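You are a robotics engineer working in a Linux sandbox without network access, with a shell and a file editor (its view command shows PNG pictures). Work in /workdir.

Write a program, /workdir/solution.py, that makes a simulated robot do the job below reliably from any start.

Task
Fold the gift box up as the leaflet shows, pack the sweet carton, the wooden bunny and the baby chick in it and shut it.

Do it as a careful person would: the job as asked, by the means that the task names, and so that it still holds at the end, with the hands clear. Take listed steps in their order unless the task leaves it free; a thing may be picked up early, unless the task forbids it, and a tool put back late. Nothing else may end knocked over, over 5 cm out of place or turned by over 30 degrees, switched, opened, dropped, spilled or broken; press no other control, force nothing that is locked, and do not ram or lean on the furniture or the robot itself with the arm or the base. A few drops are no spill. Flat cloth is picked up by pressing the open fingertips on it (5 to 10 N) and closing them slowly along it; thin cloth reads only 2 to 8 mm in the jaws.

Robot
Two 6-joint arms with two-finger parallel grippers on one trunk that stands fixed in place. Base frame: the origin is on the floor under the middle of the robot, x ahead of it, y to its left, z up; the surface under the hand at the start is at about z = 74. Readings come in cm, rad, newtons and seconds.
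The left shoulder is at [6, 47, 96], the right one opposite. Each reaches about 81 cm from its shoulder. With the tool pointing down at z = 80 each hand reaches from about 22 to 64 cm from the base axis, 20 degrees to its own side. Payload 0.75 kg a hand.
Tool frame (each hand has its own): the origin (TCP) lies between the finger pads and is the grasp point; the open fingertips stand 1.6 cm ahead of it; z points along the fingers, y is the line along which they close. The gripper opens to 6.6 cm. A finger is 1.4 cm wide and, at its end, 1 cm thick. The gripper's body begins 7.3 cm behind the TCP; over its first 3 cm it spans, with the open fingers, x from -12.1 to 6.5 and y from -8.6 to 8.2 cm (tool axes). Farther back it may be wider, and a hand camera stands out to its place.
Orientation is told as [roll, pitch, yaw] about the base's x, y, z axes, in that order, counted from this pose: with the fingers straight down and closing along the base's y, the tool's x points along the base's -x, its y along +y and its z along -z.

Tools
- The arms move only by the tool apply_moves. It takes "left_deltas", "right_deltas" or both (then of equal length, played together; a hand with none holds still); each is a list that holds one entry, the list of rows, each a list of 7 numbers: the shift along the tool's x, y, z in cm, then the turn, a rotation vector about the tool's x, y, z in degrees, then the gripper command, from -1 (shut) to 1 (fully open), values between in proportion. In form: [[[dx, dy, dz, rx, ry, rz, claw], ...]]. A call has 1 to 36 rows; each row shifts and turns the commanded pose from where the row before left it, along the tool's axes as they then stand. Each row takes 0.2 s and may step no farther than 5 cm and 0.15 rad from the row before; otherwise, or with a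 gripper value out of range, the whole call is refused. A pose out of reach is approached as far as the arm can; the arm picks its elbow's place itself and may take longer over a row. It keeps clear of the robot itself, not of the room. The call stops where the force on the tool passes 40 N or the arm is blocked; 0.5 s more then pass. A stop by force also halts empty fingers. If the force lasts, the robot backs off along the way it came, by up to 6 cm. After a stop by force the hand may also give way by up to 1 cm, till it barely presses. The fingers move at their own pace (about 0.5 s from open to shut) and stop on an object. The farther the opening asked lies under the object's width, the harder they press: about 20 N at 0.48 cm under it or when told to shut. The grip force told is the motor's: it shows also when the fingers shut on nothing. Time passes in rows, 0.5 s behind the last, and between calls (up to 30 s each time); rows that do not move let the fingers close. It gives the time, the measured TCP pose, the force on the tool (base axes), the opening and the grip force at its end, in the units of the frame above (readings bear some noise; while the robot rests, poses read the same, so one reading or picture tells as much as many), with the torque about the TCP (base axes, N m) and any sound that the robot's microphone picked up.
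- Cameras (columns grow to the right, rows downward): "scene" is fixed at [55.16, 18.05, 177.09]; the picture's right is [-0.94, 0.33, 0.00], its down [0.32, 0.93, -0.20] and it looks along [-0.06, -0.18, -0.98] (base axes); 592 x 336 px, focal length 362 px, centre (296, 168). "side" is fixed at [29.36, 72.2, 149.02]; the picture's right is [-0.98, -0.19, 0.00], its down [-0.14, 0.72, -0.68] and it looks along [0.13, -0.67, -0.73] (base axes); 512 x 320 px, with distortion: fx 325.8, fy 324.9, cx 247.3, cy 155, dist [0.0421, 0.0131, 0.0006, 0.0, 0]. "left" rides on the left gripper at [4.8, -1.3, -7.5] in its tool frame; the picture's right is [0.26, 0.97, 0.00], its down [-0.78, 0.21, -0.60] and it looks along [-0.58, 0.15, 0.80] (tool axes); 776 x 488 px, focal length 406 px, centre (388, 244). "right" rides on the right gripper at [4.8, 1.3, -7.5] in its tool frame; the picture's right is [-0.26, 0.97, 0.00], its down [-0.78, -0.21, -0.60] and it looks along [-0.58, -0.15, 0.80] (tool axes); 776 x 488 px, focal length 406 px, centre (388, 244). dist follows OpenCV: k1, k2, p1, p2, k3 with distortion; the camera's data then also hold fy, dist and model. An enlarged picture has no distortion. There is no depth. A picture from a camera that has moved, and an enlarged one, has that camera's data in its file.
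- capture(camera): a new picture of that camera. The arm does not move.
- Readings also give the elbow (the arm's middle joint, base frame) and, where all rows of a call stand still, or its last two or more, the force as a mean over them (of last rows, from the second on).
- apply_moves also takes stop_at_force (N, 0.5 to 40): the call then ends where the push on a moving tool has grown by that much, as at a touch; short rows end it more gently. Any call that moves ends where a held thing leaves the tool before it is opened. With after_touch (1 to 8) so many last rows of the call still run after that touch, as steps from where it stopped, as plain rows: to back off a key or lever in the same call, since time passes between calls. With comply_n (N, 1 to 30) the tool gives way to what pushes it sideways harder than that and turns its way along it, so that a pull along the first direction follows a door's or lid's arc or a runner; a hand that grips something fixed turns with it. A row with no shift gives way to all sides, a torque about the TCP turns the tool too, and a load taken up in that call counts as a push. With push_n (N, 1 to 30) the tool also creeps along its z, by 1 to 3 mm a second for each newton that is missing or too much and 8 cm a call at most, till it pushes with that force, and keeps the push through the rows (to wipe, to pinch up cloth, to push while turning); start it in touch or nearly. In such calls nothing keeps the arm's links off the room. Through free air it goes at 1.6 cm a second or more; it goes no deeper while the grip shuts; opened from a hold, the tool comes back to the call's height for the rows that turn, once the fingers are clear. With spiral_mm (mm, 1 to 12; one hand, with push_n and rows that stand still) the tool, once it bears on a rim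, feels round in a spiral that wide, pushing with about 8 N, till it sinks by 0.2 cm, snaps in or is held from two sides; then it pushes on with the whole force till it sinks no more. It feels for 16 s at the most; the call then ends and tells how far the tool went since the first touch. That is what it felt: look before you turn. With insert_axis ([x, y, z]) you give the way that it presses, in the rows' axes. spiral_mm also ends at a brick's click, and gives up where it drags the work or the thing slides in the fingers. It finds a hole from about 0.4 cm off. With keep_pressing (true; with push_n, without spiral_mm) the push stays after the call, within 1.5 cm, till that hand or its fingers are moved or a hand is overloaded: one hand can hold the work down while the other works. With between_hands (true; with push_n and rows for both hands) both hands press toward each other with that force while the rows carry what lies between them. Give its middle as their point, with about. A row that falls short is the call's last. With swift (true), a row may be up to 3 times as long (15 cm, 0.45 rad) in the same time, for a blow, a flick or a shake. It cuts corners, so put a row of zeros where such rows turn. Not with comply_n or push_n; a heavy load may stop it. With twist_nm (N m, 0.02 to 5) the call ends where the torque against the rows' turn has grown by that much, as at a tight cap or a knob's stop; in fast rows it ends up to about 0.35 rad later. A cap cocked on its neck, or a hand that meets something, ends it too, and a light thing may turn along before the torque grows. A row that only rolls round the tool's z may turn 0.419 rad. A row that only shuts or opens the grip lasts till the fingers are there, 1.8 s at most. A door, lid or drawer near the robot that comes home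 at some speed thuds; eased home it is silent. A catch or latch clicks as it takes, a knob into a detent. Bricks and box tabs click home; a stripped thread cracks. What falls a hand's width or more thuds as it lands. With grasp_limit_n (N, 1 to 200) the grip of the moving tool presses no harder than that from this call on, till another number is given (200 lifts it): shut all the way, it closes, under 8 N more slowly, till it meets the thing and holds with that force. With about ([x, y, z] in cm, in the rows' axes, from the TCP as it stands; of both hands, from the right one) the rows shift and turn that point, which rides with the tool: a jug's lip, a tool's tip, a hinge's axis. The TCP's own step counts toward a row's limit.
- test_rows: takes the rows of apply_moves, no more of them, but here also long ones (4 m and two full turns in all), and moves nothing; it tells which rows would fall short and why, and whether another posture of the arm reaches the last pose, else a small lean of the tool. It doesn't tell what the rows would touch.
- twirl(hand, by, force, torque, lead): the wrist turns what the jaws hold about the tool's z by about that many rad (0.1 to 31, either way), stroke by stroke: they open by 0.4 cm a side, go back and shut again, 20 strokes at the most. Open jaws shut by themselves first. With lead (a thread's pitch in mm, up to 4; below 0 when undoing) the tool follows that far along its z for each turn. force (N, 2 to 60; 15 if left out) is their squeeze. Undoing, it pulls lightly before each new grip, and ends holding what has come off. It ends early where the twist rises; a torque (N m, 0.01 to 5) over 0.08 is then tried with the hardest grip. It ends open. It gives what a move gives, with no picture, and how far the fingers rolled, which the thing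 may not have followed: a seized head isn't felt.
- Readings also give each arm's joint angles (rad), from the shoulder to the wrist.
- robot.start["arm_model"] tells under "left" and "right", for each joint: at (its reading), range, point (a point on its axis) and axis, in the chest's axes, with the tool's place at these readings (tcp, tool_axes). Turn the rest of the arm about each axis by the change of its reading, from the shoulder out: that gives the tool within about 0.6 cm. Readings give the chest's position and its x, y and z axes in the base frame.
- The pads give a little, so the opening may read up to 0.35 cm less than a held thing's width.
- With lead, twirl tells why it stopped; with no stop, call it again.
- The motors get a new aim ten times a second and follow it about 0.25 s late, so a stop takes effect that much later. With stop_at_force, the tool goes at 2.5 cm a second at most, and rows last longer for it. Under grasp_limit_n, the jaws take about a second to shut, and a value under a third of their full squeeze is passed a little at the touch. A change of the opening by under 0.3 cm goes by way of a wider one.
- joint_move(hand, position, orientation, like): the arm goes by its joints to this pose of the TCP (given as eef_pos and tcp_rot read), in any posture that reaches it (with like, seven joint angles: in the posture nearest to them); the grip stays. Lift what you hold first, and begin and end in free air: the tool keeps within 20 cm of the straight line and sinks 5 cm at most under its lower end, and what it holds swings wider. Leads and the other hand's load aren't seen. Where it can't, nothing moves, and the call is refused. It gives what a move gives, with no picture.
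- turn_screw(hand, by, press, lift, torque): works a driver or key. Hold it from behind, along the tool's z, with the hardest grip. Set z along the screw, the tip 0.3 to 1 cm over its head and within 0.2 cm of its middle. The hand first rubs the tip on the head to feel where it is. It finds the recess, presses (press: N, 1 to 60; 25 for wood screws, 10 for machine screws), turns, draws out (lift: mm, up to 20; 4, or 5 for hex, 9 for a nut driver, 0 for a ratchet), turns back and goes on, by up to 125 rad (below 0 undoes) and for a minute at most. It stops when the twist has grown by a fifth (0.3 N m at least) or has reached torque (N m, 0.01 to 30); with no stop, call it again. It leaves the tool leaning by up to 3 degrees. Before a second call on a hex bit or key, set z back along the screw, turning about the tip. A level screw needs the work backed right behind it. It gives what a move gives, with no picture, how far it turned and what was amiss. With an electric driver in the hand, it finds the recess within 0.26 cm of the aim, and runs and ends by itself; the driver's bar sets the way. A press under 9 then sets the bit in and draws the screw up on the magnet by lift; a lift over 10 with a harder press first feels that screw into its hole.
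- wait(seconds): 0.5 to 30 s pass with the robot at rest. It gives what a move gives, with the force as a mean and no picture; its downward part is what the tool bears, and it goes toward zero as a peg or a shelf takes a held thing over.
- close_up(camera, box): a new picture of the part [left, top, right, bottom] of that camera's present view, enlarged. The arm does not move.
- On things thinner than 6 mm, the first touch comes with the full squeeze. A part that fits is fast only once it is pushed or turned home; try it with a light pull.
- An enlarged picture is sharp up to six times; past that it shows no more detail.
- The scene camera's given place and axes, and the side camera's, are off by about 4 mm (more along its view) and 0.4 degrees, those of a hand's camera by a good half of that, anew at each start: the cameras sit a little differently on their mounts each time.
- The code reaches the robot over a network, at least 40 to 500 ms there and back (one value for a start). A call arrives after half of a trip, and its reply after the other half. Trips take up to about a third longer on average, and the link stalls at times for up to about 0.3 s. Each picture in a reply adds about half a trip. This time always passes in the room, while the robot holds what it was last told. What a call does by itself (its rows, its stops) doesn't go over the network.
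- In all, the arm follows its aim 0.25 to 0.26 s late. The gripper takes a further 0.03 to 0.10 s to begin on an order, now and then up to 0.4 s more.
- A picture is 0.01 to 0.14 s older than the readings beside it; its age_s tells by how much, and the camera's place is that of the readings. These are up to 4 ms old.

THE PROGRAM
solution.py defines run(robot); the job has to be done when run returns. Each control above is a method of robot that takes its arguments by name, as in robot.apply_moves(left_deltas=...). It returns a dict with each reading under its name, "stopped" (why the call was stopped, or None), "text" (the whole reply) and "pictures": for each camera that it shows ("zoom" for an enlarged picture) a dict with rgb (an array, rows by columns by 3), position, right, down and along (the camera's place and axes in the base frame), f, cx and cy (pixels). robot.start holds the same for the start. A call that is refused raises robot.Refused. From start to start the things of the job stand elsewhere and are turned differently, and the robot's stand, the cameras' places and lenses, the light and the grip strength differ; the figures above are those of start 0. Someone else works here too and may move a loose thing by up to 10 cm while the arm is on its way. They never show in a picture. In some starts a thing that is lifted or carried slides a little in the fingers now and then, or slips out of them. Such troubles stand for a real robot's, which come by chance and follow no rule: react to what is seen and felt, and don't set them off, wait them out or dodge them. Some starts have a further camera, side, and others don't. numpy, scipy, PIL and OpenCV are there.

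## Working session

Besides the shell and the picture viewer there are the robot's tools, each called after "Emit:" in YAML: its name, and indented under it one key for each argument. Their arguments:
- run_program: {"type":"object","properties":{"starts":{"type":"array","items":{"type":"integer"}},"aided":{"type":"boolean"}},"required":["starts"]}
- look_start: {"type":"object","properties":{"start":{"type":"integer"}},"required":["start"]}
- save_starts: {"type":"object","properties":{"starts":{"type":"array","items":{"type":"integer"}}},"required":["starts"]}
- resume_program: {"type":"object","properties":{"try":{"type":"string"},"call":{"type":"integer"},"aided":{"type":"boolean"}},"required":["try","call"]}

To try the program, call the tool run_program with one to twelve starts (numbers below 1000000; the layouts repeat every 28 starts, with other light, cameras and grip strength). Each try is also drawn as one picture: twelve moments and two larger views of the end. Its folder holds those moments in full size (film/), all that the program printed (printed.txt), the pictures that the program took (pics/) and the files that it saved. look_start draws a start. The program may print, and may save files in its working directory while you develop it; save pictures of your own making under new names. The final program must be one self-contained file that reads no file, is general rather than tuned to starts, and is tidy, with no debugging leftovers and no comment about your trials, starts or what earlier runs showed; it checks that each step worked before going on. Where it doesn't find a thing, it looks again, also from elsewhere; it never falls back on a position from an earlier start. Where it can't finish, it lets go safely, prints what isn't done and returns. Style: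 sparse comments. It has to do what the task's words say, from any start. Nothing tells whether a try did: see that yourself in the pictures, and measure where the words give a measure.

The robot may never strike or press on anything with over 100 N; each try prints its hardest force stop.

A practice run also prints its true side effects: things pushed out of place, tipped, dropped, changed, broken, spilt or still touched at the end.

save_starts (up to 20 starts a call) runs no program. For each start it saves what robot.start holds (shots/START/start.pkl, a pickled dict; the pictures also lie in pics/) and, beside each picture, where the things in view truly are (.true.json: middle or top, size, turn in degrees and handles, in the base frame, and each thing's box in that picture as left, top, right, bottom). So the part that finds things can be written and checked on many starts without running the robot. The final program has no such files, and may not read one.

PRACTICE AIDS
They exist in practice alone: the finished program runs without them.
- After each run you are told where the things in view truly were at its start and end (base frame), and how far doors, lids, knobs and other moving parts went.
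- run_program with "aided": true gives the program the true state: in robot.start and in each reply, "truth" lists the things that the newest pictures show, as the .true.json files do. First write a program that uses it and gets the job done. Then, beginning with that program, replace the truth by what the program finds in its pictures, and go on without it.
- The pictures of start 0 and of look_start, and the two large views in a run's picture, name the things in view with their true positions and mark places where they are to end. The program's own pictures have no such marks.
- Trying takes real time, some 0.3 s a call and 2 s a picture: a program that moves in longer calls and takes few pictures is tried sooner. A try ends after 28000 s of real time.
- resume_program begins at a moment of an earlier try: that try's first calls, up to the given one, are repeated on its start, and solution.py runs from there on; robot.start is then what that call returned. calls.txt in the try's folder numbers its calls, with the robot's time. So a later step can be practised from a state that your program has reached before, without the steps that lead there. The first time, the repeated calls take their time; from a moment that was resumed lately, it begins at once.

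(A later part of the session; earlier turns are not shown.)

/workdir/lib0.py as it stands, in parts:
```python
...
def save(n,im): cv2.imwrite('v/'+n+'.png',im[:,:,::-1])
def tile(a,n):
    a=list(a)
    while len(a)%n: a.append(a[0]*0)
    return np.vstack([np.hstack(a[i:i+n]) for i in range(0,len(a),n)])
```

```bash
cd /workdir && cat m_box.py m_vision.py
```

```text
from m_core import *

# ---------------------------------------------------------------- the box
# Box frame: origin under the middle of the floor, x toward the lid, y to the left; z = 0 is the card's mid-plane.
CARD = 0.2
LONG, WIDE, HIGH = 9.07, 5.35, 6.0
LID_AT, TUCK_AT, EAR_AT, WING_AT, TOP_AT, INNER_AT = 11.35, 21.83, 8.85, 8.27, 15.07, 15.57


def mirrored(half):
    return half + [(x, -y) for x, y in half[::-1]]


def box_panels():
    """name: (parent, point on the crease, its axis, outline in the flat blank)"""
    panels = {
        "floor": (None, (0, 0), Z, mirrored([(WIDE, LONG), (-WIDE, LONG)])),
        "front": ("floor", (-WIDE, 0), Y, mirrored([(-10.24, 0.2), (-10.55, 0.8), (-11.33, 1.1), (-11.33, EAR_AT), (-WIDE, EAR_AT)])),
        "back": ("floor", (WIDE, 0), -Y, mirrored([(LID_AT, EAR_AT), (WIDE, EAR_AT)])),
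        "lid": ("back", (LID_AT, 0), -Y, mirrored([(TUCK_AT, WING_AT), (LID_AT, WING_AT)])),
        "tuck": ("lid", (TUCK_AT, 0), -Y, mirrored([(27.26, 5.62), (27.1, 6.48), (26.62, 7.18), (25.92, 7.66), (25.06, 7.84), (TUCK_AT, 7.84)])),
    }
    ear = [(11.17, EAR_AT), (11.0, 11.32), (9.57, 13.78), (5.97, 13.78), (5.58, 13.42), (5.58, EAR_AT)]
    wing = [(21.34, WING_AT), (19.49, 13.44), (15.94, 13.44), (14.63, 12.55), (13.51, 11.65), (12.62, 10.76), (12.03, 9.87), (11.7, 9.0), (11.58, WING_AT)]
    sides = [
        ("front ear", "front", EAR_AT, [(-x, y) for x, y in ear]),
        ("back ear", "back", EAR_AT, ear),
        ("wing", "lid", WING_AT, wing),
        ("outer", "floor", LONG, [(5.44, LONG), (5.44, TOP_AT), (-5.44, TOP_AT), (-5.44, LONG)]),
        ("top", "outer", TOP_AT, [(5.1, TOP_AT), (5.1, INNER_AT), (-5.1, INNER_AT), (-5.1, TOP_AT)]),
        ("inner", "top", INNER_AT, [(5.1, INNER_AT), (4.85, 21.38), (3.9, 21.38), (3.7, 21.58), (1.95, 21.58), (1.75, 21.38), (-1.75, 21.38),
                                    (-1.95, 21.58), (-3.7, 21.58), (-3.9, 21.38), (-4.85, 21.38), (-5.1, INNER_AT)]),
    ]
    for side, s in zip(HANDS, (1, -1)):
        for name, parent, at, outline in sides:
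            parent = parent if parent in panels else f"{side} {parent}"
            panels[f"{side} {name}"] = (parent, (0, s * at), s * X, [(x, s * y) for x, y in outline])
    return panels


PANELS = box_panels()
NAMES = list(PANELS)
INDEX = {name: i for i, name in enumerate(NAMES)}
GRID = 20  # cells a cm in the map of the flat blank


def flat_map():
    labels = np.full((44 * GRID, 48 * GRID), -1, np.int32)
    for i, (_, _, _, outline) in enumerate(PANELS.values()):
        corners = ((np.array(outline) + [14, 24]) * GRID - 0.5)[:, ::-1]
        cv2.fillPoly(labels, [np.round(corners * 16).astype(np.int32)], i, shift=4)
    return labels


LABELS = flat_map()


def label_at(x, y):
    i = np.clip(((x + 14) * GRID).astype(int), 0, LABELS.shape[0] - 1)
    j = np.clip(((y + 24) * GRID).astype(int), 0, LABELS.shape[1] - 1)
    return LABELS[i, j]


def edge_samples(step=0.45):
    """Points along the panels' edges: panel, place, direction and outward normal, in the flat blank."""
    out = []
    for i, (_, _, _, outline) in enumerate(PANELS.values()):
        poly = np.c_[outline, np.zeros(len(outline))]
        sign = np.sign(np.cross(poly, np.roll(poly, -1, 0))[:, 2].sum())
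        for a, b in zip(poly, np.roll(poly, -1, 0)):
            length = np.linalg.norm(b - a)
            n = int((length - 0.4) / step)
            for s in 0.2 + (np.arange(n) + 0.5) / max(n, 1) * (length - 0.4):
                t = (b - a) / length
                out.append((i, a + s * t, t, sign * np.cross(t, Z)))
    return [np.array(column) for column in zip(*out)]


EDGE_PANEL, EDGE_AT, EDGE_ALONG, EDGE_OUT = edge_samples()


class Box:
    """state: x, y, yaw, then the fold of each crease; angles in degrees."""

    def __init__(self, state):
        self.state = np.array(state, float)
        n = len(NAMES)
        self.R, self.t = np.empty((n, 3, 3)), np.empty((n, 3))
        self.R[0], self.t[0] = turn(Z, state[2]), [state[0], state[1], TABLE + CARD / 2]
        for i in range(1, n):
            parent, at, axis, _ = PANELS[NAMES[i]]
            k, at = INDEX[parent], np.array([*at, 0.0])
            self.R[i] = self.R[k] @ turn(axis, state[2 + i])
            self.t[i] = self.t[k] + (self.R[k] - self.R[i]) @ at

    def __getitem__(self, name):
        return self.state[2 + INDEX[name]]

    def folded(self, folds):
        state = self.state.copy()
        for name, angle in folds.items():
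            state[2 + INDEX[name]] = angle
        return Box(state)

    def point(self, p, panel="floor"):
        i = INDEX[panel]
        return np.asarray(p, float) @ self.R[i].T + self.t[i]

    def vector(self, v, panel="floor"):
        return np.asarray(v, float) @ self.R[INDEX[panel]].T

    def local(self, p, panel="floor"):
        i = INDEX[panel]
        return (np.asarray(p, float) - self.t[i]) @ self.R[i]

    def edges(self, k, lift):
        R = self.R[EDGE_PANEL[k]]
        return np.einsum("nij,nj->ni", R, EDGE_AT[k]) + R[:, :, 2] * lift[:, None] + self.t[EDGE_PANEL[k]]

    def cast(self, origin, rays, panels=None):
        """The first panel that each ray meets (-1 for none) and how far along the ray it lies."""
        label, depth = np.full(len(rays), -1), np.full(len(rays), np.inf)
        for i in range(len(NAMES)) if panels is None else panels:
            o, d = (origin - self.t[i]) @ self.R[i], rays @ self.R[i]
            s = np.clip(-o[2] / (d[:, 2] + 1e-12), -1e4, 1e4)
            hit = (label_at(o[0] + s * d[:, 0], o[1] + s * d[:, 1]) == i) & (s > 0) & (s < depth)
            label[hit], depth[hit] = i, s[hit]
        return label, depth


def flat_box(x, y, yaw):
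    return Box(np.r_[x, y, yaw, np.zeros(len(NAMES) - 1)])
from m_box import *

# ---------------------------------------------------------------- pictures


def sample(image, uv, outside=0.0):
    return map_coordinates(image, [uv[..., 1] - 0.5, uv[..., 0] - 0.5], order=1, cval=outside)


class View:
    def __init__(self, picture, pose=None):
        self.rgb = picture["rgb"]
        self.f, self.centre = picture["f"], np.array([picture["cx"], picture["cy"]])
        self.size = np.array(self.rgb.shape[1::-1])
        self.p, self.R = pose or told_pose(picture)
        smooth = cv2.GaussianBlur(self.rgb.astype(np.float32), (0, 0), 0.8)
        r, g, b = np.moveaxis(smooth, 2, 0)
        self.smooth = smooth
        self.magenta = r + b - 2 * g
        self.light = np.log(g + 8)
        lr, lb = np.log((r + 6) / (g + 6)), np.log((b + 6) / (g + 6))
        self.pink = ((lr + lb > 0.17) & (lr > 0.1) & (r > 45)).astype(np.float32)
        self.wood = ((lb < -0.13) & (lr + lb < 0.1) & (r > 50)).astype(np.float32)

    def project(self, P, pose=None):
        p, R = pose or (self.p, self.R)
        d = (np.asarray(P, float) - p) @ R
        return self.centre + self.f * d[..., :2] / np.maximum(d[..., 2:], 0.1)

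    def rays(self, uv):
        d = (np.asarray(uv, float) - self.centre) / self.f
        return np.concatenate([d, np.ones_like(d[..., :1])], -1) @ self.R.T

    def on_level(self, uv, z):
        d = self.rays(uv)
        return self.p + d * (z - self.p[2]) / d[..., 2:]


def told_pose(picture):
    axes = np.column_stack([picture["right"], picture["down"], picture["along"]])
    return np.array(picture["position"], float), Rotation.from_matrix(axes).as_matrix()


def shifted(pose, d):
    return pose[0] + d[:3], rot(d[3:]) @ pose[1]


def find_blank(view):
    """Matches the flat blank's shape to the pink on the table. Gives the box and the share of it that is seen."""
    cells = 2
    gx, gy = np.meshgrid(np.arange(-20, 100, 1 / cells), np.arange(-70, 80, 1 / cells), indexing="ij")
    uv = view.project(np.dstack([gx, gy, np.full(gx.shape, TABLE + CARD)]))
    pink, wood = sample(view.pink, uv), sample(view.wood, uv)
    tx, ty = np.meshgrid(*[np.arange(-30 * cells, 30 * cells + 1) / cells] * 2, indexing="ij")
    best = (-np.inf,)
    for yaw in range(-180, 180, 3):
        c, s = np.cos(np.radians(yaw)), np.sin(np.radians(yaw))
        shape = (label_at(c * tx + s * ty, c * ty - s * tx) >= 0).astype(np.float32)
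        score = cv2.matchTemplate(pink - wood, shape, cv2.TM_CCORR) / shape.sum()
        i, j = np.unravel_index(score.argmax(), score.shape)
        if score[i, j] > best[0]:
            best = (score[i, j], gx[i, j] + 30, gy[i, j] + 30, yaw)
    return flat_box(*best[1:]), best[0]


def seen_edges(view, box):
    """The box's edge points in sight: index, side of the card, pixel, outward normal, what lies beyond."""
    k = np.arange(len(EDGE_AT))
    R = box.R[EDGE_PANEL]
    P = box.edges(k, np.zeros(len(k)))
    along, out = np.einsum("nij,nj->ni", R, EDGE_ALONG), np.einsum("nij,nj->ni", R, EDGE_OUT)
    u = view.project(P)
    t = view.project(P + 0.01 * along) - u
    n = unit(np.c_[t[:, 1], -t[:, 0]] + 1e-12)
    n *= np.where(((view.project(P + 0.01 * out) - u) * n).sum(1) < 0, -1, 1)[:, None]
    lift = CARD / 2 * np.sign(((view.project(P + 0.01 * R[:, :, 2]) - u) * n).sum(1))
    lift = np.where(LIFT, lift, CARD / 2 * np.sign(((view.p - P) * R[:, :, 2]).sum(1)))
    depth = (P - view.p) @ view.R[:, 2]
    reach = (0.3 * view.f / np.maximum(depth, 1))[:, None]
    first = box.cast(view.p, view.rays(u - 0.3 * reach * n))[1]
    inside = box.cast(view.p, view.rays(u - reach * n))[0]
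    beyond = box.cast(view.p, view.rays(u + reach * n))[0]
    ok = (depth > 3) & (first > depth - 0.5) & (inside >= 0) & (u > 4).all(1) & (u < view.size - 4).all(1)
    ok &= np.linalg.norm(t, axis=1) > 0.3 * 0.01 * view.f / np.maximum(depth, 1)
    k, lift = k[ok], lift[ok]
    return k, lift, view.project(box.edges(k, lift)), n[ok], beyond[ok]


LIFT = True


def nearest_step(strength, t, reach):
    """Where along each line the strongest step lies, near ones preferred."""
    j = (strength * np.exp(-0.5 * (t / reach) ** 2)).argmax(1)
    w = np.where(np.abs(np.arange(len(t)) - j[:, None]) <= 2, np.maximum(strength, 0) ** 2, 0)
    return w @ t / (w.sum(1) + 1e-9), strength[np.arange(len(j)), j] > 0


def outline_points(view, u, n, reach, beyond):
    t = np.arange(-reach - 3, reach + 3.01, 0.5)
    line = u[:, None] + n[:, None] * t[:, None]
    pink, other, m = sample(view.pink, line), sample(beyond, line), sample(view.magenta, line)
    strength = np.where((pink[:, :-12] > 0.9) & (other[:, 12:] > 0.9), m[:, 4:-8] - m[:, 8:-4], 0)
    d, ok = nearest_step(strength, t[6:-6], reach)
    return u + n * d[:, None], ok


def locate_camera(view, box, search):
    """Fits the camera's pose to the flat blank. Gives the pose and its covariance, or None."""
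    told = (view.p, view.R)
    d = np.zeros(6)
    flat = np.flatnonzero(label_at(*(EDGE_AT + 0.9 * EDGE_OUT).T[:2]) < 0)
    if search:
        score = cv2.GaussianBlur(view.pink - view.wood, (0, 0), 4)
        inner, outer = (box.point(EDGE_AT[flat[::2]] + s * EDGE_OUT[flat[::2]]) for s in (-0.9, 0.9))
        shifts = np.stack(np.meshgrid(*[np.arange(-search, search + 1, 5)] * 2), -1).reshape(-1, 1, 2)
        best = -np.inf
        for roll in np.radians(np.arange(-10, 11, 2.5)):
            for ahead in (-2, 0, 2):
                trial = np.r_[ahead * view.R[:, 2], roll * view.R[:, 2]]
                pose = shifted(told, trial)
                s = (sample(score, view.project(inner, pose) + shifts) - sample(score, view.project(outer, pose) + shifts)).sum(1)
                if s.max() > best:
                    best, (du, dv) = s.max(), shifts[s.argmax(), 0] / view.f
                    d = trial + np.r_[0, 0, 0, dv * view.R[:, 0] - du * view.R[:, 1]]
    for reach in (20, 16, 12, 8, 5, 3, 3):
        view.p, view.R = shifted(told, d)
        k, lift, u, n, _ = seen_edges(view, box)
        target, ok = outline_points(view, u, n, reach, view.wood)
        ok &= np.isin(k, flat)
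        if ok.sum() < 40:
            return None
        P, target, n = box.edges(k[ok], lift[ok]), target[ok], n[ok]
        fit = least_squares(lambda d: np.r_[((view.project(P, shifted(told, d)) - target) * n).sum(1), 0.1 * d[:3]],
                            d, loss="cauchy", f_scale=max(0.5, reach / 6))
        d = fit.x
    if np.median(np.abs(fit.fun)) > 0.5 or np.percentile(np.abs(fit.fun), 85) > 1.2:
        return None
    view.p, view.R = shifted(told, d)
    view.quality = (int(ok.sum()), np.median(np.abs(fit.fun)).round(3))
    return (view.p, view.R), 0.4 ** 2 * np.linalg.inv(fit.jac.T @ fit.jac)
```

```bash
cd /workdir && cat m_cal.py dev.py lib0.py solution.py
```

```text
from m_vision import *
from m_motion import *

# ---------------------------------------------------------------- calibration
SIDE = {"left": 1, "right": -1}


def pose_error(a, b):
    return np.r_[a[0] - b[0], cv2.Rodrigues(a[1] @ b[1].T)[0].ravel()]


def adjust(arms, fixed, sightings):
    """Fits the joints' offsets, the cameras' mounts and the blank's places to camera poses seen in the blank's frame.

    A sighting is (camera, joint readings, number of the blank's place, box as assumed, pose, covariance)."""
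    places = sorted({s[2] for s in sightings})
    first = [next(s[3] for s in sightings if s[2] == k).state[:3] for k in places]
    cameras = list(HANDS) + list(fixed)
    noise = np.diag([0.03] * 3 + [0.001] * 3) ** 2
    whiten = [np.linalg.inv(np.linalg.cholesky(s[5] + noise)) for s in sightings]
    spread = np.r_[np.tile([0.02, 0.02, 0.03, 0.06, 0.06, 0.06], 2), np.tile([0.15] * 3 + [0.004] * 3, 2),
                   np.tile([0.5] * 3 + [0.007] * 3, len(fixed)), np.tile([5, 5, 10], len(places))]

    def parts(x):
        x = x * spread
        n = 12 + 6 * len(cameras)
        return dict(zip(HANDS, x[:12].reshape(2, 6))), dict(zip(cameras, x[12:n].reshape(-1, 6))), x[n:].reshape(-1, 3) + first

    def residuals(x):
        offsets, mounts, blanks = parts(x)
        out = []
        for (name, q, k, box, seen, _), W in zip(sightings, whiten):
            if name in arms:
                p, R = arms[name].fk(q + offsets[name])
                mount = shifted(arms[name].told_mount, mounts[name])
                p, R = p + R @ mount[0], R @ mount[1]
            else:
                p, R = shifted(fixed[name], mounts[name])
            bx, by, yaw = blanks[places.index(k)]
            back = turn(Z, box.state[2] - yaw)
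            out.append(W @ pose_error((back @ (p - [bx, by, 0]) + [*box.state[:2], 0], back @ R), seen))
        return np.r_[np.concatenate(out), x]

    fit = least_squares(residuals, np.zeros(len(spread)))
    fit = least_squares(residuals, fit.x, loss="soft_l1", f_scale=2.0)
    offsets, mounts, blanks = parts(fit.x)
    for h, arm in arms.items():
        arm.offset = offsets[h]
        arm.mount = shifted(arm.told_mount, mounts[h])
    misses = np.linalg.norm(fit.fun[:6 * len(sightings)].reshape(-1, 6), axis=1)
    return {name: shifted(fixed[name], mounts[name]) for name in fixed}, flat_box(*blanks[-1]), misses, mounts


class Eyes(Motion):
    def __init__(self, robot):
        super().__init__(robot)
        self.told = {name: told_pose(pic) for name, pic in robot.start["pictures"].items() if name not in HANDS}
        self.lenses = {name: View(robot.start["pictures"][name]) for name in self.told}
        self.fixed = dict(self.told)
        self.sightings = []
        self.place = 0
        self.box = None

    def picture(self, name):
        pic = self.call("capture", camera=name)["pictures"][name]
        return View(pic, self.arms[name].camera() if name in HANDS else self.fixed[name])

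    def zoom(self, name, points, margin=6):
        """An enlarged picture of a fixed camera that holds these points, or None if they are out of its view."""
        lens = self.lenses[name]
        uv = lens.project(points, self.fixed[name])
        lo, hi = uv.min(0) - margin, uv.max(0) + margin
        span = lens.size * np.clip(((hi - lo) / lens.size).max(), 1 / 6, 1)
        if ((lo + hi) / 2 < 0).any() or ((lo + hi) / 2 > lens.size).any():
            return None
        lo = np.clip((lo + hi - span) / 2, 0, lens.size - span)
        pic = self.call("close_up", camera=name, box=[int(round(v)) for v in (*lo, *(lo + span))])["pictures"]["zoom"]
        return View(pic, self.fixed[name])

    def park_pose(self, h):
        return np.array([29, SIDE[h] * 50, 100.0]), turn(Z, -SIDE[h] * 20) @ DOWN

    def sight(self, name):
        view = self.picture(name) if name in HANDS else self.zoom(name, self.box.point(EDGE_AT))
        found = view and locate_camera(view, self.box, 100 if name in HANDS else 20)
        if found:
            self.sightings.append((name, self.arms[name].q.copy() if name in HANDS else None, self.place, self.box, *found))
        return bool(found)

    def viewpoint(self, h, yaw, lean, roll, distance):
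        """A pose from which the hand's camera looks at the blank's middle."""
        arm, s = self.arms[h], SIDE[h]
        R = turn(Z, -s * yaw) @ turn(Y, -lean) @ turn(X, -s * roll) @ DOWN
        aim = R @ arm.mount[1] @ unit([0, -0.15, 1])
        p = self.box.point([5, 0, 0]) - distance * aim - R @ arm.mount[0]
        return p + Z * max(0, TABLE + 12 - p[2]), R, 1.0

    def calibrate(self):
        for h in HANDS:
            arm = self.arms[h]
            for spec in ((45, -10, 0, 33), (10, -15, 25, 33), (45, 10, 15, 30), (85, 5, -10, 33), (110, -15, -25, 33), (60, -25, -25, 30), (30, -20, -15, 36), (0, 5, 30, 30)):
                p, R, g = self.viewpoint(h, *spec)
                if arm.ik(p, R, arm.q + arm.offset)[1] > 0.01 or np.linalg.norm(p - 19.5 * R[:, 2] - arm.points[1]) > 58:
                    print('skip', h, spec)
                    continue
                self.move(**{h: [(p, R, g)]})
                print(h, spec, p, self.sight(h), arm.pose[0] - arm.goal[0], (arm.q - arm.q_goal) * 1000, arm.lead * 1000)
            self.move(**{h: [self.park_pose(h)]})
        self.fixed, self.box, misses, mounts = adjust(self.arms, self.told, self.sightings)
        print(misses, self.box.state[:3], [np.degrees(a.offset) for a in self.arms.values()], {k: (v[:3], np.degrees(v[3:])) for k, v in mounts.items()})
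import pickle, numpy as np, time
np.set_printoptions(precision=2,suppress=True,linewidth=200)
class Spy:
    def __init__(s,robot,n=0):
        s.r=robot;s.start=robot.start;s.Refused=robot.Refused;s.n=n;s.log=[];s.truth={}
        s.take(robot.start)
    def take(s,r):
        for t in r.get('truth') or []: s.truth[t['name']]=t
    def __getattr__(s,k):
        if k.startswith('__'): raise AttributeError(k)
        def f(**a):
            s.n+=1
            r=getattr(s.r,k)(**a); s.take(r)
            s.log.append((s.n,k,a,{x:y for x,y in r.items() if x not in('pictures',)}))
            return r
        return f
def ckpt(M,name=''):
    rb=M.robot;M.robot=None;rp=M.reply;M.reply=None
    pickle.dump((M,rb.n),open(f'ck_{rb.n}.pkl','wb'));M.robot=rb;M.reply=rp
    print('CKPT',name,rb.n)
def restore(robot,path):
    M,n=pickle.load(open('/workdir/runs/'+path,'rb'));M.robot=Spy(robot,n);M.reply=robot.start
    return M
import builtins
def log(*a):
    with open('log.txt','a') as f: print(*a,file=f)
def ang(M,*names):
    T=M.robot.truth
    key=lambda n:'gift box '+{'front':'front wall','back':'back wall','tuck':'tuck flap'}.get(n,n.replace('outer','outer wall').replace('inner','inner wall').replace('top','wall top').replace('wing','lid wing'))
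    return ' '.join(f"{n}={T[key(n)]['now']:.0f}" if key(n) in T else f'{n}=?' for n in names)
def boxs(M):
    t=M.robot.truth.get('gift box');return t and f"box{t['centre']} {t['yaw']+90:.0f} t{t['tilt']}"
def wrap(f):
    def run(robot):
        import traceback
        H={}
        try: f(robot,H)
        except Exception: print(traceback.format_exc()[-900:])
        finally:
            if 'M' in H: ckpt(H['M'],'end'); pickle.dump(H['M'].robot.log,open('calls.pkl','wb'))
    return run
import numpy as np, json
from scipy.spatial.transform import Rotation as Rot
R0=np.diag([-1.,1,-1])
def rot_of(rpy): return Rot.from_euler('xyz',rpy).as_matrix()@R0
import cv2, pickle, glob
def load(run,name):
    c=json.load(open(f'{run}/pics/{name}.json')); c={k:(np.array(v) if isinstance(v,list) else v) for k,v in c.items()}
    c['rgb']=cv2.imread(f'{run}/pics/{name}.png')[:,:,::-1].copy(); return c
def proj(c,P):
    d=np.asarray(P,float)-c['position']; z=d@c['along']
    x=d@c['right']/z; y=d@c['down']/z
    if 'dist' in c:
        k=c['dist']; r2=x*x+y*y; s=1+k[0]*r2+k[1]*r2**2+k[4]*r2**3
        x,y=x*s+2*k[2]*x*y+k[3]*(r2+2*x*x),y*s+k[2]*(r2+2*y*y)+2*k[3]*x*y
    return np.stack([c['cx']+c['f']*x,c['cy']+c.get('fy',c['f'])*y],-1)
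def rect(c,o,yaw,xr,yr,ppc,z=74.2):
    xs=np.arange(xr[1],xr[0],-1/ppc); ys=np.arange(yr[1],yr[0],-1/ppc)
    X,Y=np.meshgrid(xs,ys,indexing='ij'); cs,sn=np.cos(yaw),np.sin(yaw)
    P=np.stack([o[0]+cs*X-sn*Y,o[1]+sn*X+cs*Y,X*0+z],-1)
    uv=(proj(c,P)-.5).astype(np.float32)
    return cv2.remap(c['rgb'],uv[...,0],uv[...,1],cv2.INTER_CUBIC)
def truth(s):
    T={}
    for f in glob.glob(f'shots/{s}/pics/*.true.json'):
        for t in json.load(open(f))['things']: T[t['name']]=t
    return T
def save(n,im): cv2.imwrite('v/'+n+'.png',im[:,:,::-1])
def tile(a,n):
    a=list(a)
    while len(a)%n: a.append(a[0]*0)
    return np.vstack([np.hstack(a[i:i+n]) for i in range(0,len(a),n)])
import sys; sys.path.insert(0,'/workdir')
from m_cal import *
from dev import *
@wrap
def run(robot,H):
    M=H['M']=restore(robot,'007_start5/ck_28.pkl');B=M.box
    def P(x,y,z): return B.point([x,y,z-.1])
    rng=np.random.default_rng(2)
    D=[]
    for h in HANDS:
        a=M.arms[h];s=SIDE[h];n=0
        while n<12:
            spec=(rng.uniform(-20,120),rng.uniform(-30,30),rng.uniform(-35,35),rng.uniform(20,30))
            p,R,g=M.viewpoint(h,*spec);p=p+np.r_[rng.uniform(-3,3),s*rng.uniform(0,8),-rng.uniform(0,5)]
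            q,e=a.ik(p,R,a.q+a.offset)
            if e>.01 or np.linalg.norm(p-19.5*R[:,2]-a.points[1])>58 or abs(q[4])<.4 or R[2,2]>-.75 or p[0]<27: continue
            M.move(**{h:[(p,R,g)]});n+=1
            log(h,np.round(spec),M.sight(h),a.pose[0]-a.goal[0])
        for xy,R in(((0,s*5+1),turn(Z,-s*60)@turn(Y,-8)@DOWN),((-2,s*17),turn(Z,-s*60)@DOWN),((0,s*5),turn(Z,-s*70)@turn(Y,-35)@DOWN),((2,s*5),turn(X,-s*35)@DOWN)):
            M.move(**{h:[(P(*xy,6),R,-1)]});M.move(**{h:[(P(*xy,1.3),R)]},speed=8)
            for z in(.9,.6,.3,0,-.3):
                M.move(**{h:[(P(*xy,z),R)]},speed=3)
                log(h,z,B.local(a.pose[0])+[0,0,.1],a.force,(a.q-a.ik(*a.sent,a.q)[0])*1000)
                D.append((h,a.q.copy(),a.sent,a.force,M.reply[h+'_moment']))
                if np.linalg.norm(a.force)>20:break
            M.move(**{h:[(P(*xy,6),R)]})
        M.move(**{h:[(P(0,s*8,20),R)]});M.move(**{h:[M.park_pose(h)+(1,)]})
    pickle.dump(D,open('D.pkl','wb'))
```

View /workdir/start0/pics/000_scene.png

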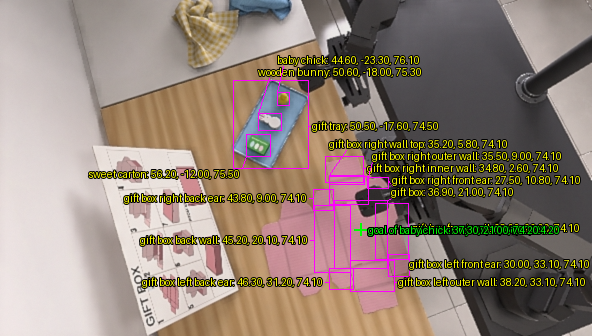

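View /workdir/start0/pics/000_side.png

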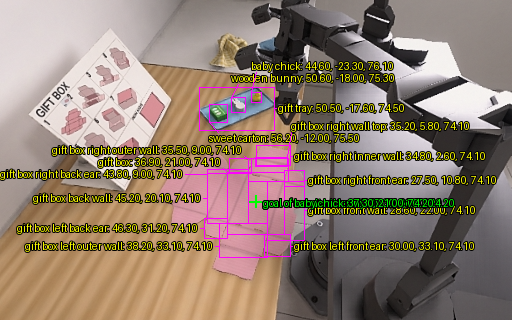

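```bash
cd /workdir && cat cal4.py && ls v runs runs/008* && cat shots/5/pics/*scene.true.json | head -c 5000
```

```text
import pickle,sys
from m_cal import *
np.set_printoptions(precision=2,suppress=True,linewidth=200)
def grav(arm,q):
    p,R,P,Ax=arm.chain(q)
    ms=[(1,(P[1]+P[2])/2,.8),(2,(P[2]+P[3])/2,.35),(3,(P[3]+P[4])/2,.4),(4,(P[4]+P[5])/2,.15),(5,p-R[:,2]*11-R[:,0]*1.5,.55)]
    return np.array([sum(np.cross(c-P[j],[0,0,-9.81*m])@Ax[j] for k,c,m in ms if k>=j)/100 for j in range(6)])
M,n=pickle.load(open('runs/009_start5/ck_144.pkl','rb'))
D=pickle.load(open('runs/009_start5/D.pkl','rb'))
for h in HANDS:
  a=M.arms[h];T=[];E=[]
  for hh,q,sent,F,Mo in D:
    if hh!=h: continue
    p,R,P,Ax=a.chain(q);p=p-TIP*R[:,2]
    T.append(np.cross(Ax,p-P)@F/100+Ax@Mo);E.append(q-a.ik(*sent,q)[0])
  T=np.array(T);E=np.array(E)
  print(h,[ (np.polyfit(T[:,j],E[:,j]*1000,1).round(1),np.corrcoef(T[:,j],E[:,j])[0,1].round(2)) for j in range(6)])
  S=[s for s in M.sightings if s[0]==h]
  pl=[0 if i<(6 if h=='left' else 5) or h=='left' else 1 for i in range(len(S))]
  W=[np.linalg.inv(np.linalg.cholesky(s[5]+np.diag([0.02]*3+[0.0006]*3)**2)) for s in S]
  G=[grav(a,s[1]) for s in S];CH=[a.chain(s[1]) for s in S]
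  def model(x,use):
    out=[]
    for s,k,w,g in zip(S,pl,W,G):
        q=s[1]+x[:6]*.05
        if 'g' in use:q=q+x[18:24]*g*[0,.002,.003,.02,.02,.02]
        if 'b' in use:q=q+x[24:30]*np.tanh(g/.03)*.005
        if 's' in use:q=q+x[30:36]*(s[1]-a.at)*.01
        p,R,P,Ax=a.chain(q)
        if 'l' in use:p=p+.2*(x[36]*unit(P[2]-P[1])+x[37]*unit(P[4]-P[2])+x[38]*Z)
        if 't' in use:
            r=rot(np.r_[x[39:41],0]*.01);p=P[0]+r@(p-P[0]);R=r@R
        m=shifted(a.told_mount,x[6:12]*([.2]*3+[.004]*3));p,R=p+R@m[0],R@m[1]
        b=np.array([[34.9,8.1,3.2],[35.8,8.7,2.3]])[k]+x[12+3*k:15+3*k]*[.05,.05,.3] *(1 if k==0 else 5)
        back=turn(Z,s[3].state[2]-b[2])
        e=pose_error((back@(p-[*b[:2],0])+[*s[3].state[:2],0],back@R),s[4]);out.append(w@e)
    return np.r_[np.concatenate(out),x]
  for use in('','g','b','s','l','t','gb','gl','gt','gbslt'):
    r=least_squares(model,np.zeros(41),args=(use,));x=r.x
    print(use,round(r.cost*2),len(S)*6,'off',np.degrees(x[:6]*.05),'m',x[6:9]*.2,*[(k,x[i:j]) for k,i,j in(('g',19,24),('b',27,30),('s',30,36),('l',36,39),('t',39,41)) if k in use])
runs:
003_start10
004_start0
005_start0
006_start5
007_start3
007_start5
008_start5
009_start5

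runs/008_start5:
calls.txt
ck_40.pkl
ck_53.pkl
film
film.png
log.txt
pics
printed.txt
solution.py

v:
a.png
b.png
sc0.png
sc12.png
sc24.png
{"time_s": 0.0, "things": [{"name": "gift box", "centre": [34.9, 8.1, 74.1], "size": [18.1, 10.7, 0.2], "yaw": -87.0, "tilt": 0, "foot_top_z": [74.0, 74.2], "box": [298, 178, 361, 244]}, {"name": "sweet carton", "centre": [54.2, -16.2, 75.5], "size": [6.0, 4.0, 2.2], "yaw": -12.0, "tilt": 0, "foot_top_z": [74.4, 76.6], "box": [221, 152, 245, 171]}, {"name": "gift box inside", "top": [35.3, 8.1, 74.2], "size": [14.2, 8.1], "yaw": -87.0}, {"name": "wooden bunny", "centre": [52.9, -24.3, 75.3], "size": [3.4, 6.9, 1.8], "yaw": -102.0, "tilt": 0, "foot_top_z": [74.4, 76.2], "box": [214, 129, 238, 143]}, {"name": "baby chick", "centre": [50.8, -32.0, 76.1], "size": [3.4, 3.8, 3.5], "yaw": -12.0, "tilt": 0, "foot_top_z": [74.4, 77.9], "box": [216, 104, 228, 118]}, {"name": "gift box right inner wall", "centre": [35.8, -10.4, 74.1], "handles": [[35.9, -12.6, 74.1]], "moves": "turns", "axis": [-1.0, -0.05, 0.0], "pivot": [35.6, -7.4, 74.1], "now": 0.0, "shut_open": [90.0, 0.0], "box": [279, 138, 318, 169]}, {"name": "gift box right wall top", "centre": [35.6, -7.2, 74.1], "moves": "turns", "axis": [-1.0, -0.05, 0.0], "pivot": [35.6, -7.0, 74.1], "now": 0.0, "shut_open": [90.0, 0.0], "box": [288, 154, 318, 171]}, {"name": "gift box right outer wall", "centre": [35.5, -4.0, 74.1], "moves": "turns", "axis": [-1.0, -0.05, 0.0], "pivot": [35.3, -1.0, 74.1], "now": -0.0, "shut_open": [90.0, 0.0], "box": [287, 154, 325, 189]}, {"name": "gift tray", "centre": [52.5, -24.0, 74.5], "size": [13.0, 25.0, 1.0], "yaw": -12.0, "tilt": 0, "foot_top_z": [74.0, 75.0], "box": [199, 96, 258, 182]}, {"name": "gift box right back ear", "centre": [43.6, -2.7, 74.1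], "handles": [[43.3, -4.5, 74.1]], "moves": "turns", "axis": [-1.0, -0.05, 0.0], "pivot": [43.7, -0.3, 74.1], "now": 0.0, "shut_open": [90.0, 0.0], "box": [277, 176, 297, 199]}, {"name": "gift box right front ear", "centre": [27.2, -3.5, 74.1], "handles": [[27.7, -5.2, 74.1]], "moves": "turns", "axis": [-1.0, -0.05, 0.0], "pivot": [26.9, -1.1, 74.1], "now": -0.0, "shut_open": [90.0, 0.0], "box": [323, 152, 346, 165]}, {"name": "gift box front wall", "centre": [26.6, 7.7, 74.1], "moves": "turns", "axis": [-0.05, 1.0, 0.0], "pivot": [29.5, 7.8, 74.1], "now": 0.0, "shut_open": [90.0, 0.0], "box": [338, 174, 378, 225]}, {"name": "gift box right lid wing", "centre": [52.1, -1.6, 74.1], "handles": [[53.2, -3.7, 74.1]], "moves": "turns", "axis": [-1.0, -0.05, 0.0], "pivot": [51.8, 0.6, 74.1], "now": 0.0, "shut_open": [90.0, 0.0], "box": [248, 193, 280, 218]}, {"name": "gift box left front ear", "centre": [26.2, 18.9, 74.1], "handles": [[26.5, 20.7, 74.1]], "moves": "turns", "axis": [1.0, 0.05, 0.0], "pivot": [26.1, 16.5, 74.1], "now": -0.0, "shut_open": [90.0, 0.0], "box": [361, 215, 382, 239]}, {"name": "gift box left outer wall", "centre": [34.3, 20.2, 74.1], "moves": "turns", "axis": [1.0, 0.05, 0.0], "pivot": [34.5, 17.2, 74.1], "now": -0.0, "shut_open": [90.0, 0.0], "box": [329, 226, 372, 263]}, {"name": "gift box back wall", "centre": [43.2, 8.5, 74.1], "moves": "turns", "axis": [0.05, -1.0, 0.0], "pivot": [40.2, 8.3, 74.1], "now": -0.0, "shut_open": [90.0, 0.0], "box": [280, 190, 328, 253]}]}
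```

```bash
cd /workdir && ls runs/003_start10/pics runs/004_start0/pics runs/005_start0/pics | head -120; cat runs/008_start5/solution.py; cat runs/008_start5/log.txt
```

```text
runs/003_start10/pics:
000_left.json
000_left.png
000_right.json
000_right.png
000_scene.json
000_scene.png
000_side.json
000_side.png
001_zoom.json
001_zoom.png
002_zoom.json
002_zoom.png
003_zoom.json
003_zoom.png
004_zoom.json
004_zoom.png
005_zoom.json
005_zoom.png
006_zoom.json
006_zoom.png
007_zoom.json
007_zoom.png
008_zoom.json
008_zoom.png

runs/004_start0/pics:
000_left.json
000_left.png
000_right.json
000_right.png
000_scene.json
000_scene.png
000_side.json
000_side.png
003_zoom.json
003_zoom.png
004_scene.json
004_scene.png

runs/005_start0/pics:
000_left.json
000_left.png
000_right.json
000_right.png
000_scene.json
000_scene.png
000_side.json
000_side.png
003_zoom.json
003_zoom.png
004_zoom.json
004_zoom.png
005_zoom.json
005_zoom.png
006_zoom.json
006_zoom.png
007_zoom.json
007_zoom.png
008_zoom.json
008_zoom.png
011_left.json
011_left.png
013_left.json
013_left.png
015_left.json
015_left.png
017_left.json
017_left.png
020_left.json
020_left.png
022_left.json
022_left.png
024_left.json
024_left.png
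027_left.json
027_left.png
029_left.json
029_left.png
032_left.json
032_left.png
034_left.json
034_left.png
037_left.json
037_left.png
039_left.json
039_left.png
042_left.json
042_left.png
044_left.json
044_left.png
051_right.json
051_right.png
053_right.json
053_right.png
056_right.json
056_right.png
058_right.json
058_right.png
060_right.json
060_right.png
062_right.json
062_right.png
065_right.json
065_right.png
067_right.json
067_right.png
070_right.json
070_right.png
072_right.json
072_right.png
074_right.json
074_right.png
077_right.json
077_right.png
079_right.json
079_right.png
081_right.json
081_right.png
import sys; sys.path.insert(0,'/workdir')
from m_cal import *
from dev import *
def run(robot):
    M=restore(robot,'007_start5/ck_28.pkl');L,R=M.arms['left'],M.arms['right'];B=M.box
    M.picture('scene')
    def P(x,y,z): return B.point([x,y,z-.1])
    def A(al,cl): return tool_axes(B.vector(al),B.vector(cl))
    def st(tag,*n): log(M.robot.n,tag,'L',B.local(L.pose[0])+[0,0,.1],L.force,'R',B.local(R.pose[0])+[0,0,.1],R.force,ang(M,*n),boxs(M),M.reply['stopped'] or '')
    RH=A([0.1,.6,-.8],[1,0,0]);RH=RH if RH[2,0]<0 else RH@np.diag([-1,-1,1])
    RL=A([0,-.67,-.74],[0,1,0])
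    log(RH,RL)
    M.move(right=[(P(0,-3,12),RH,-1)],left=[(P(-7.8,15,12),RL,-1)])
    M.move(right=[(P(0,-1,1),RH)],left=[(P(-7.8,15,1),RL)],speed=10)
    E='left front ear','front'
    for z in(.5,0,-.5,-1,-1.5):
        M.move(right=[(P(0,-1,z),RH)],speed=3);st('hold',*E)
    for z in(.5,.2,-.1,-.4):
        M.move(left=[(P(-7.8,15,z),RL)],speed=3);st('down',*E)
    ckpt(M)
    for y in(14.2,13.8,13.5,13.2,12.9):
        M.move(left=[(P(-7.8,y,-.3),RL)],speed=3);st('in',*E)
    M.zoom('side',B.point([[-12,8,0],[-4,16,5]]))
    for y,z in((12.9,0.1),(12.9,.5),(12.8,1),(12.5,1.5),(12,2),(11.5,2.5)):
        M.move(left=[(P(-7.8,y,z),RL)],speed=3);st('up',*E)
    M.zoom('side',B.point([[-12,8,0],[-4,16,5]]))
    ckpt(M)
[[ 0.04 -1.    0.07]
 [-0.8   0.    0.6 ]
 [-0.6  -0.08 -0.8 ]] [[-1.   -0.04  0.04]
 [-0.06  0.74 -0.67]
 [ 0.   -0.67 -0.74]]
32 hold L [-7.61 14.32  1.22] [-1.1  0.5  1.7] R [ 0.25 -0.87  0.85] [-1.3 -5.6  5.8] left front ear=0 front=0 box[35.0, 8.2, 74.1] 3 t0 
33 hold L [-7.6  14.31  1.22] [0.6 1.  2.6] R [ 0.4  -0.62  0.84] [-3.5 -5.4  9. ] left front ear=0 front=0 box[35.1, 8.5, 74.1] 3 t0 
34 hold L [-7.59 14.3   1.22] [-1.2  0.8  1. ] R [ 0.56 -0.39  0.83] [-3.4 -6.5 11.2] left front ear=0 front=0 box[35.2, 8.7, 74.1] 3 t0 
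35 hold L [-7.58 14.3   1.22] [-1.9  0.3  1.9] R [ 0.68 -0.2   0.84] [-4.3 -7.1 15. ] left front ear=0 front=0 box[35.3, 8.9, 74.1] 3 t0 
36 hold L [-7.58 14.29  1.22] [-0.5  0.5  1.2] R [0.85 0.06 0.83] [-4.3 -7.6 18.5] left front ear=0 front=0 box[35.5, 9.2, 74.1] 2 t0 
37 down L [-7.59 14.32  0.78] [0.  1.5 3.9] R [0.86 0.07 0.83] [-4.  -7.3 17.9] left front ear=-0 front=0 box[35.5, 9.2, 74.1] 3 t0 
38 down L [-7.59 14.27  0.7 ] [-3.4  6.6 11.8] R [0.87 0.08 0.83] [-5.  -8.6 19.2] left front ear=-0 front=0 box[35.5, 9.2, 74.1] 3 t0 
39 down L [-7.55 14.25  0.64] [-7.2 14.  25.8] R [0.89 0.07 0.83] [-4.5 -7.3 17.5] left front ear=-0 front=0 box[35.5, 9.2, 74.1] 3 t0 
40 down L [-7.58 14.    0.91] [-1.1 -0.4  2.8] R [0.89 0.07 0.88] [-1.  -0.9  2. ] left front ear=-0 front=0 box[35.5, 9.2, 74.1] 3 t0 stopped in row 1 (left hand): the force on the tool passed its limit at 42 N (the readings are from after the stop); the commanded pose is now the measured one
41 in L [-7.56 13.97  0.85] [-0.3  0.4  2.5] R [0.87 0.06 0.89] [-1.2 -0.2  0.9] left front ear=-0 front=-0 box[35.5, 9.2, 74.1] 3 t0 stopped in row 3 (left hand): the force on the tool passed its limit at 45 N (the readings are from after the stop); the commanded pose is now the measured one
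42 in L [-7.52 14.02  0.66] [-8.9 19.2 34.3] R [0.88 0.06 0.9 ] [-0.5 -1.3  1.6] left front ear=-0 front=-0 box[35.5, 9.2, 74.1] 3 t0 
43 in L [-7.51 13.92  0.79] [-2.7  5.5  8.5] R [0.89 0.04 0.89] [-0.7 -1.2  1.7] left front ear=-0 front=-0 box[35.6, 9.1, 74.1] 3 t0 
44 in L [-7.48 13.82  0.77] [-2.3  7.9 10.8] R [0.96 0.03 0.9 ] [-0.6 -1.9  0.5] left front ear=-0 front=-0 box[35.6, 9.0, 74.1] 3 t0 
45 in L [-7.41 13.39  0.83] [-2.7  4.6  7.4] R [0.97 0.02 0.9 ] [ 0.1 -1.3  1. ] left front ear=-0 front=-0 box[35.8, 8.6, 74.1] 3 t0 
47 up L [-7.38 13.03  1.46] [ 0.9  0.3 -1.5] R [0.97 0.03 0.91] [-0.5 -0.3 -1. ] left front ear=-0 front=-0 box[35.8, 8.6, 74.1] 3 t0 
48 up L [-7.69 13.21  1.77] [ 0.6 -1.1 -2.4] R [0.97 0.03 0.91] [-0.8 -1.7  0.1] left front ear=-0 front=-0 box[35.8, 8.6, 74.1] 3 t0 
49 up L [-7.76 13.26  2.18] [ 0.4 -1.5 -3.9] R [0.97 0.03 0.91] [ 0.2 -1.  -0.8] left front ear=-0 front=-0 box[35.8, 8.6, 74.1] 3 t0 
50 up L [-7.87 13.09  2.65] [ 1.  -0.3 -2.9] R [0.97 0.04 0.91] [-0.3 -0.4 -0.3] left front ear=-0 front=-0 box[35.8, 8.6, 74.1] 3 t0 
51 up L [-7.55 12.37  3.37] [-0.6  1.6 -2.2] R [0.97 0.04 0.91] [-0.7 -0.6 -0.6] left front ear=-0 front=-0 box[35.8, 8.6, 74.1] 3 t0 
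52 up L [-7.62 12.01  3.79] [-0.4  0.9 -2.9] R [0.96 0.04 0.92] [-0.5  0.1 -0.1] left front ear=-0 front=-0 box[35.8, 8.6, 74.1] 3 t0 
```

View /workdir/runs/008_start5/film.png

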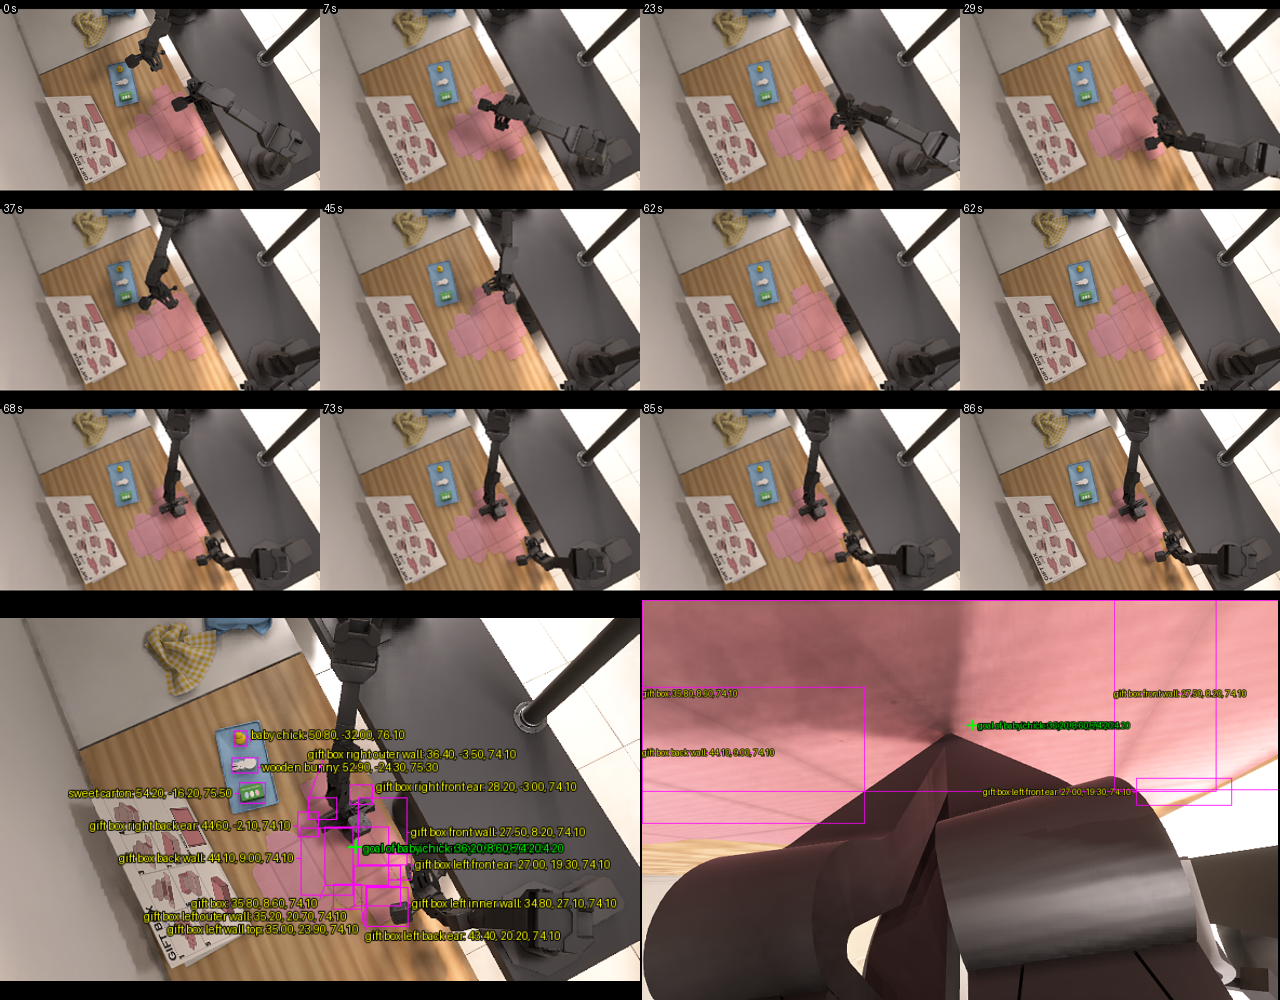

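```bash
cd /workdir && ls runs/008_start5/pics runs/008_start5/film; python -c "
from lib0 import *
ims=[cv2.imread(f'runs/003_start10/pics/00{i}_zoom.png')[:,:,::-1] for i in range(1,9)]
print([i.shape for i in ims])
ims=[cv2.resize(i,(512,320)) for i in ims]
save('a',tile(ims,3))
"
```

```text
runs/008_start5/film:
00_0s.png
01_7s.png
02_23s.png
03_29s.png
04_37s.png
05_45s.png
06_62s.png
07_62s.png
08_68s.png
09_73s.png
10_85s.png
11_86s.png

runs/008_start5/pics:
038_scene.json
038_scene.png
058_zoom.json
058_zoom.png
066_zoom.json
066_zoom.png
[(336, 592, 3), (336, 592, 3), (336, 592, 3), (336, 592, 3), (336, 592, 3), (336, 592, 3), (336, 592, 3), (336, 592, 3)]
```

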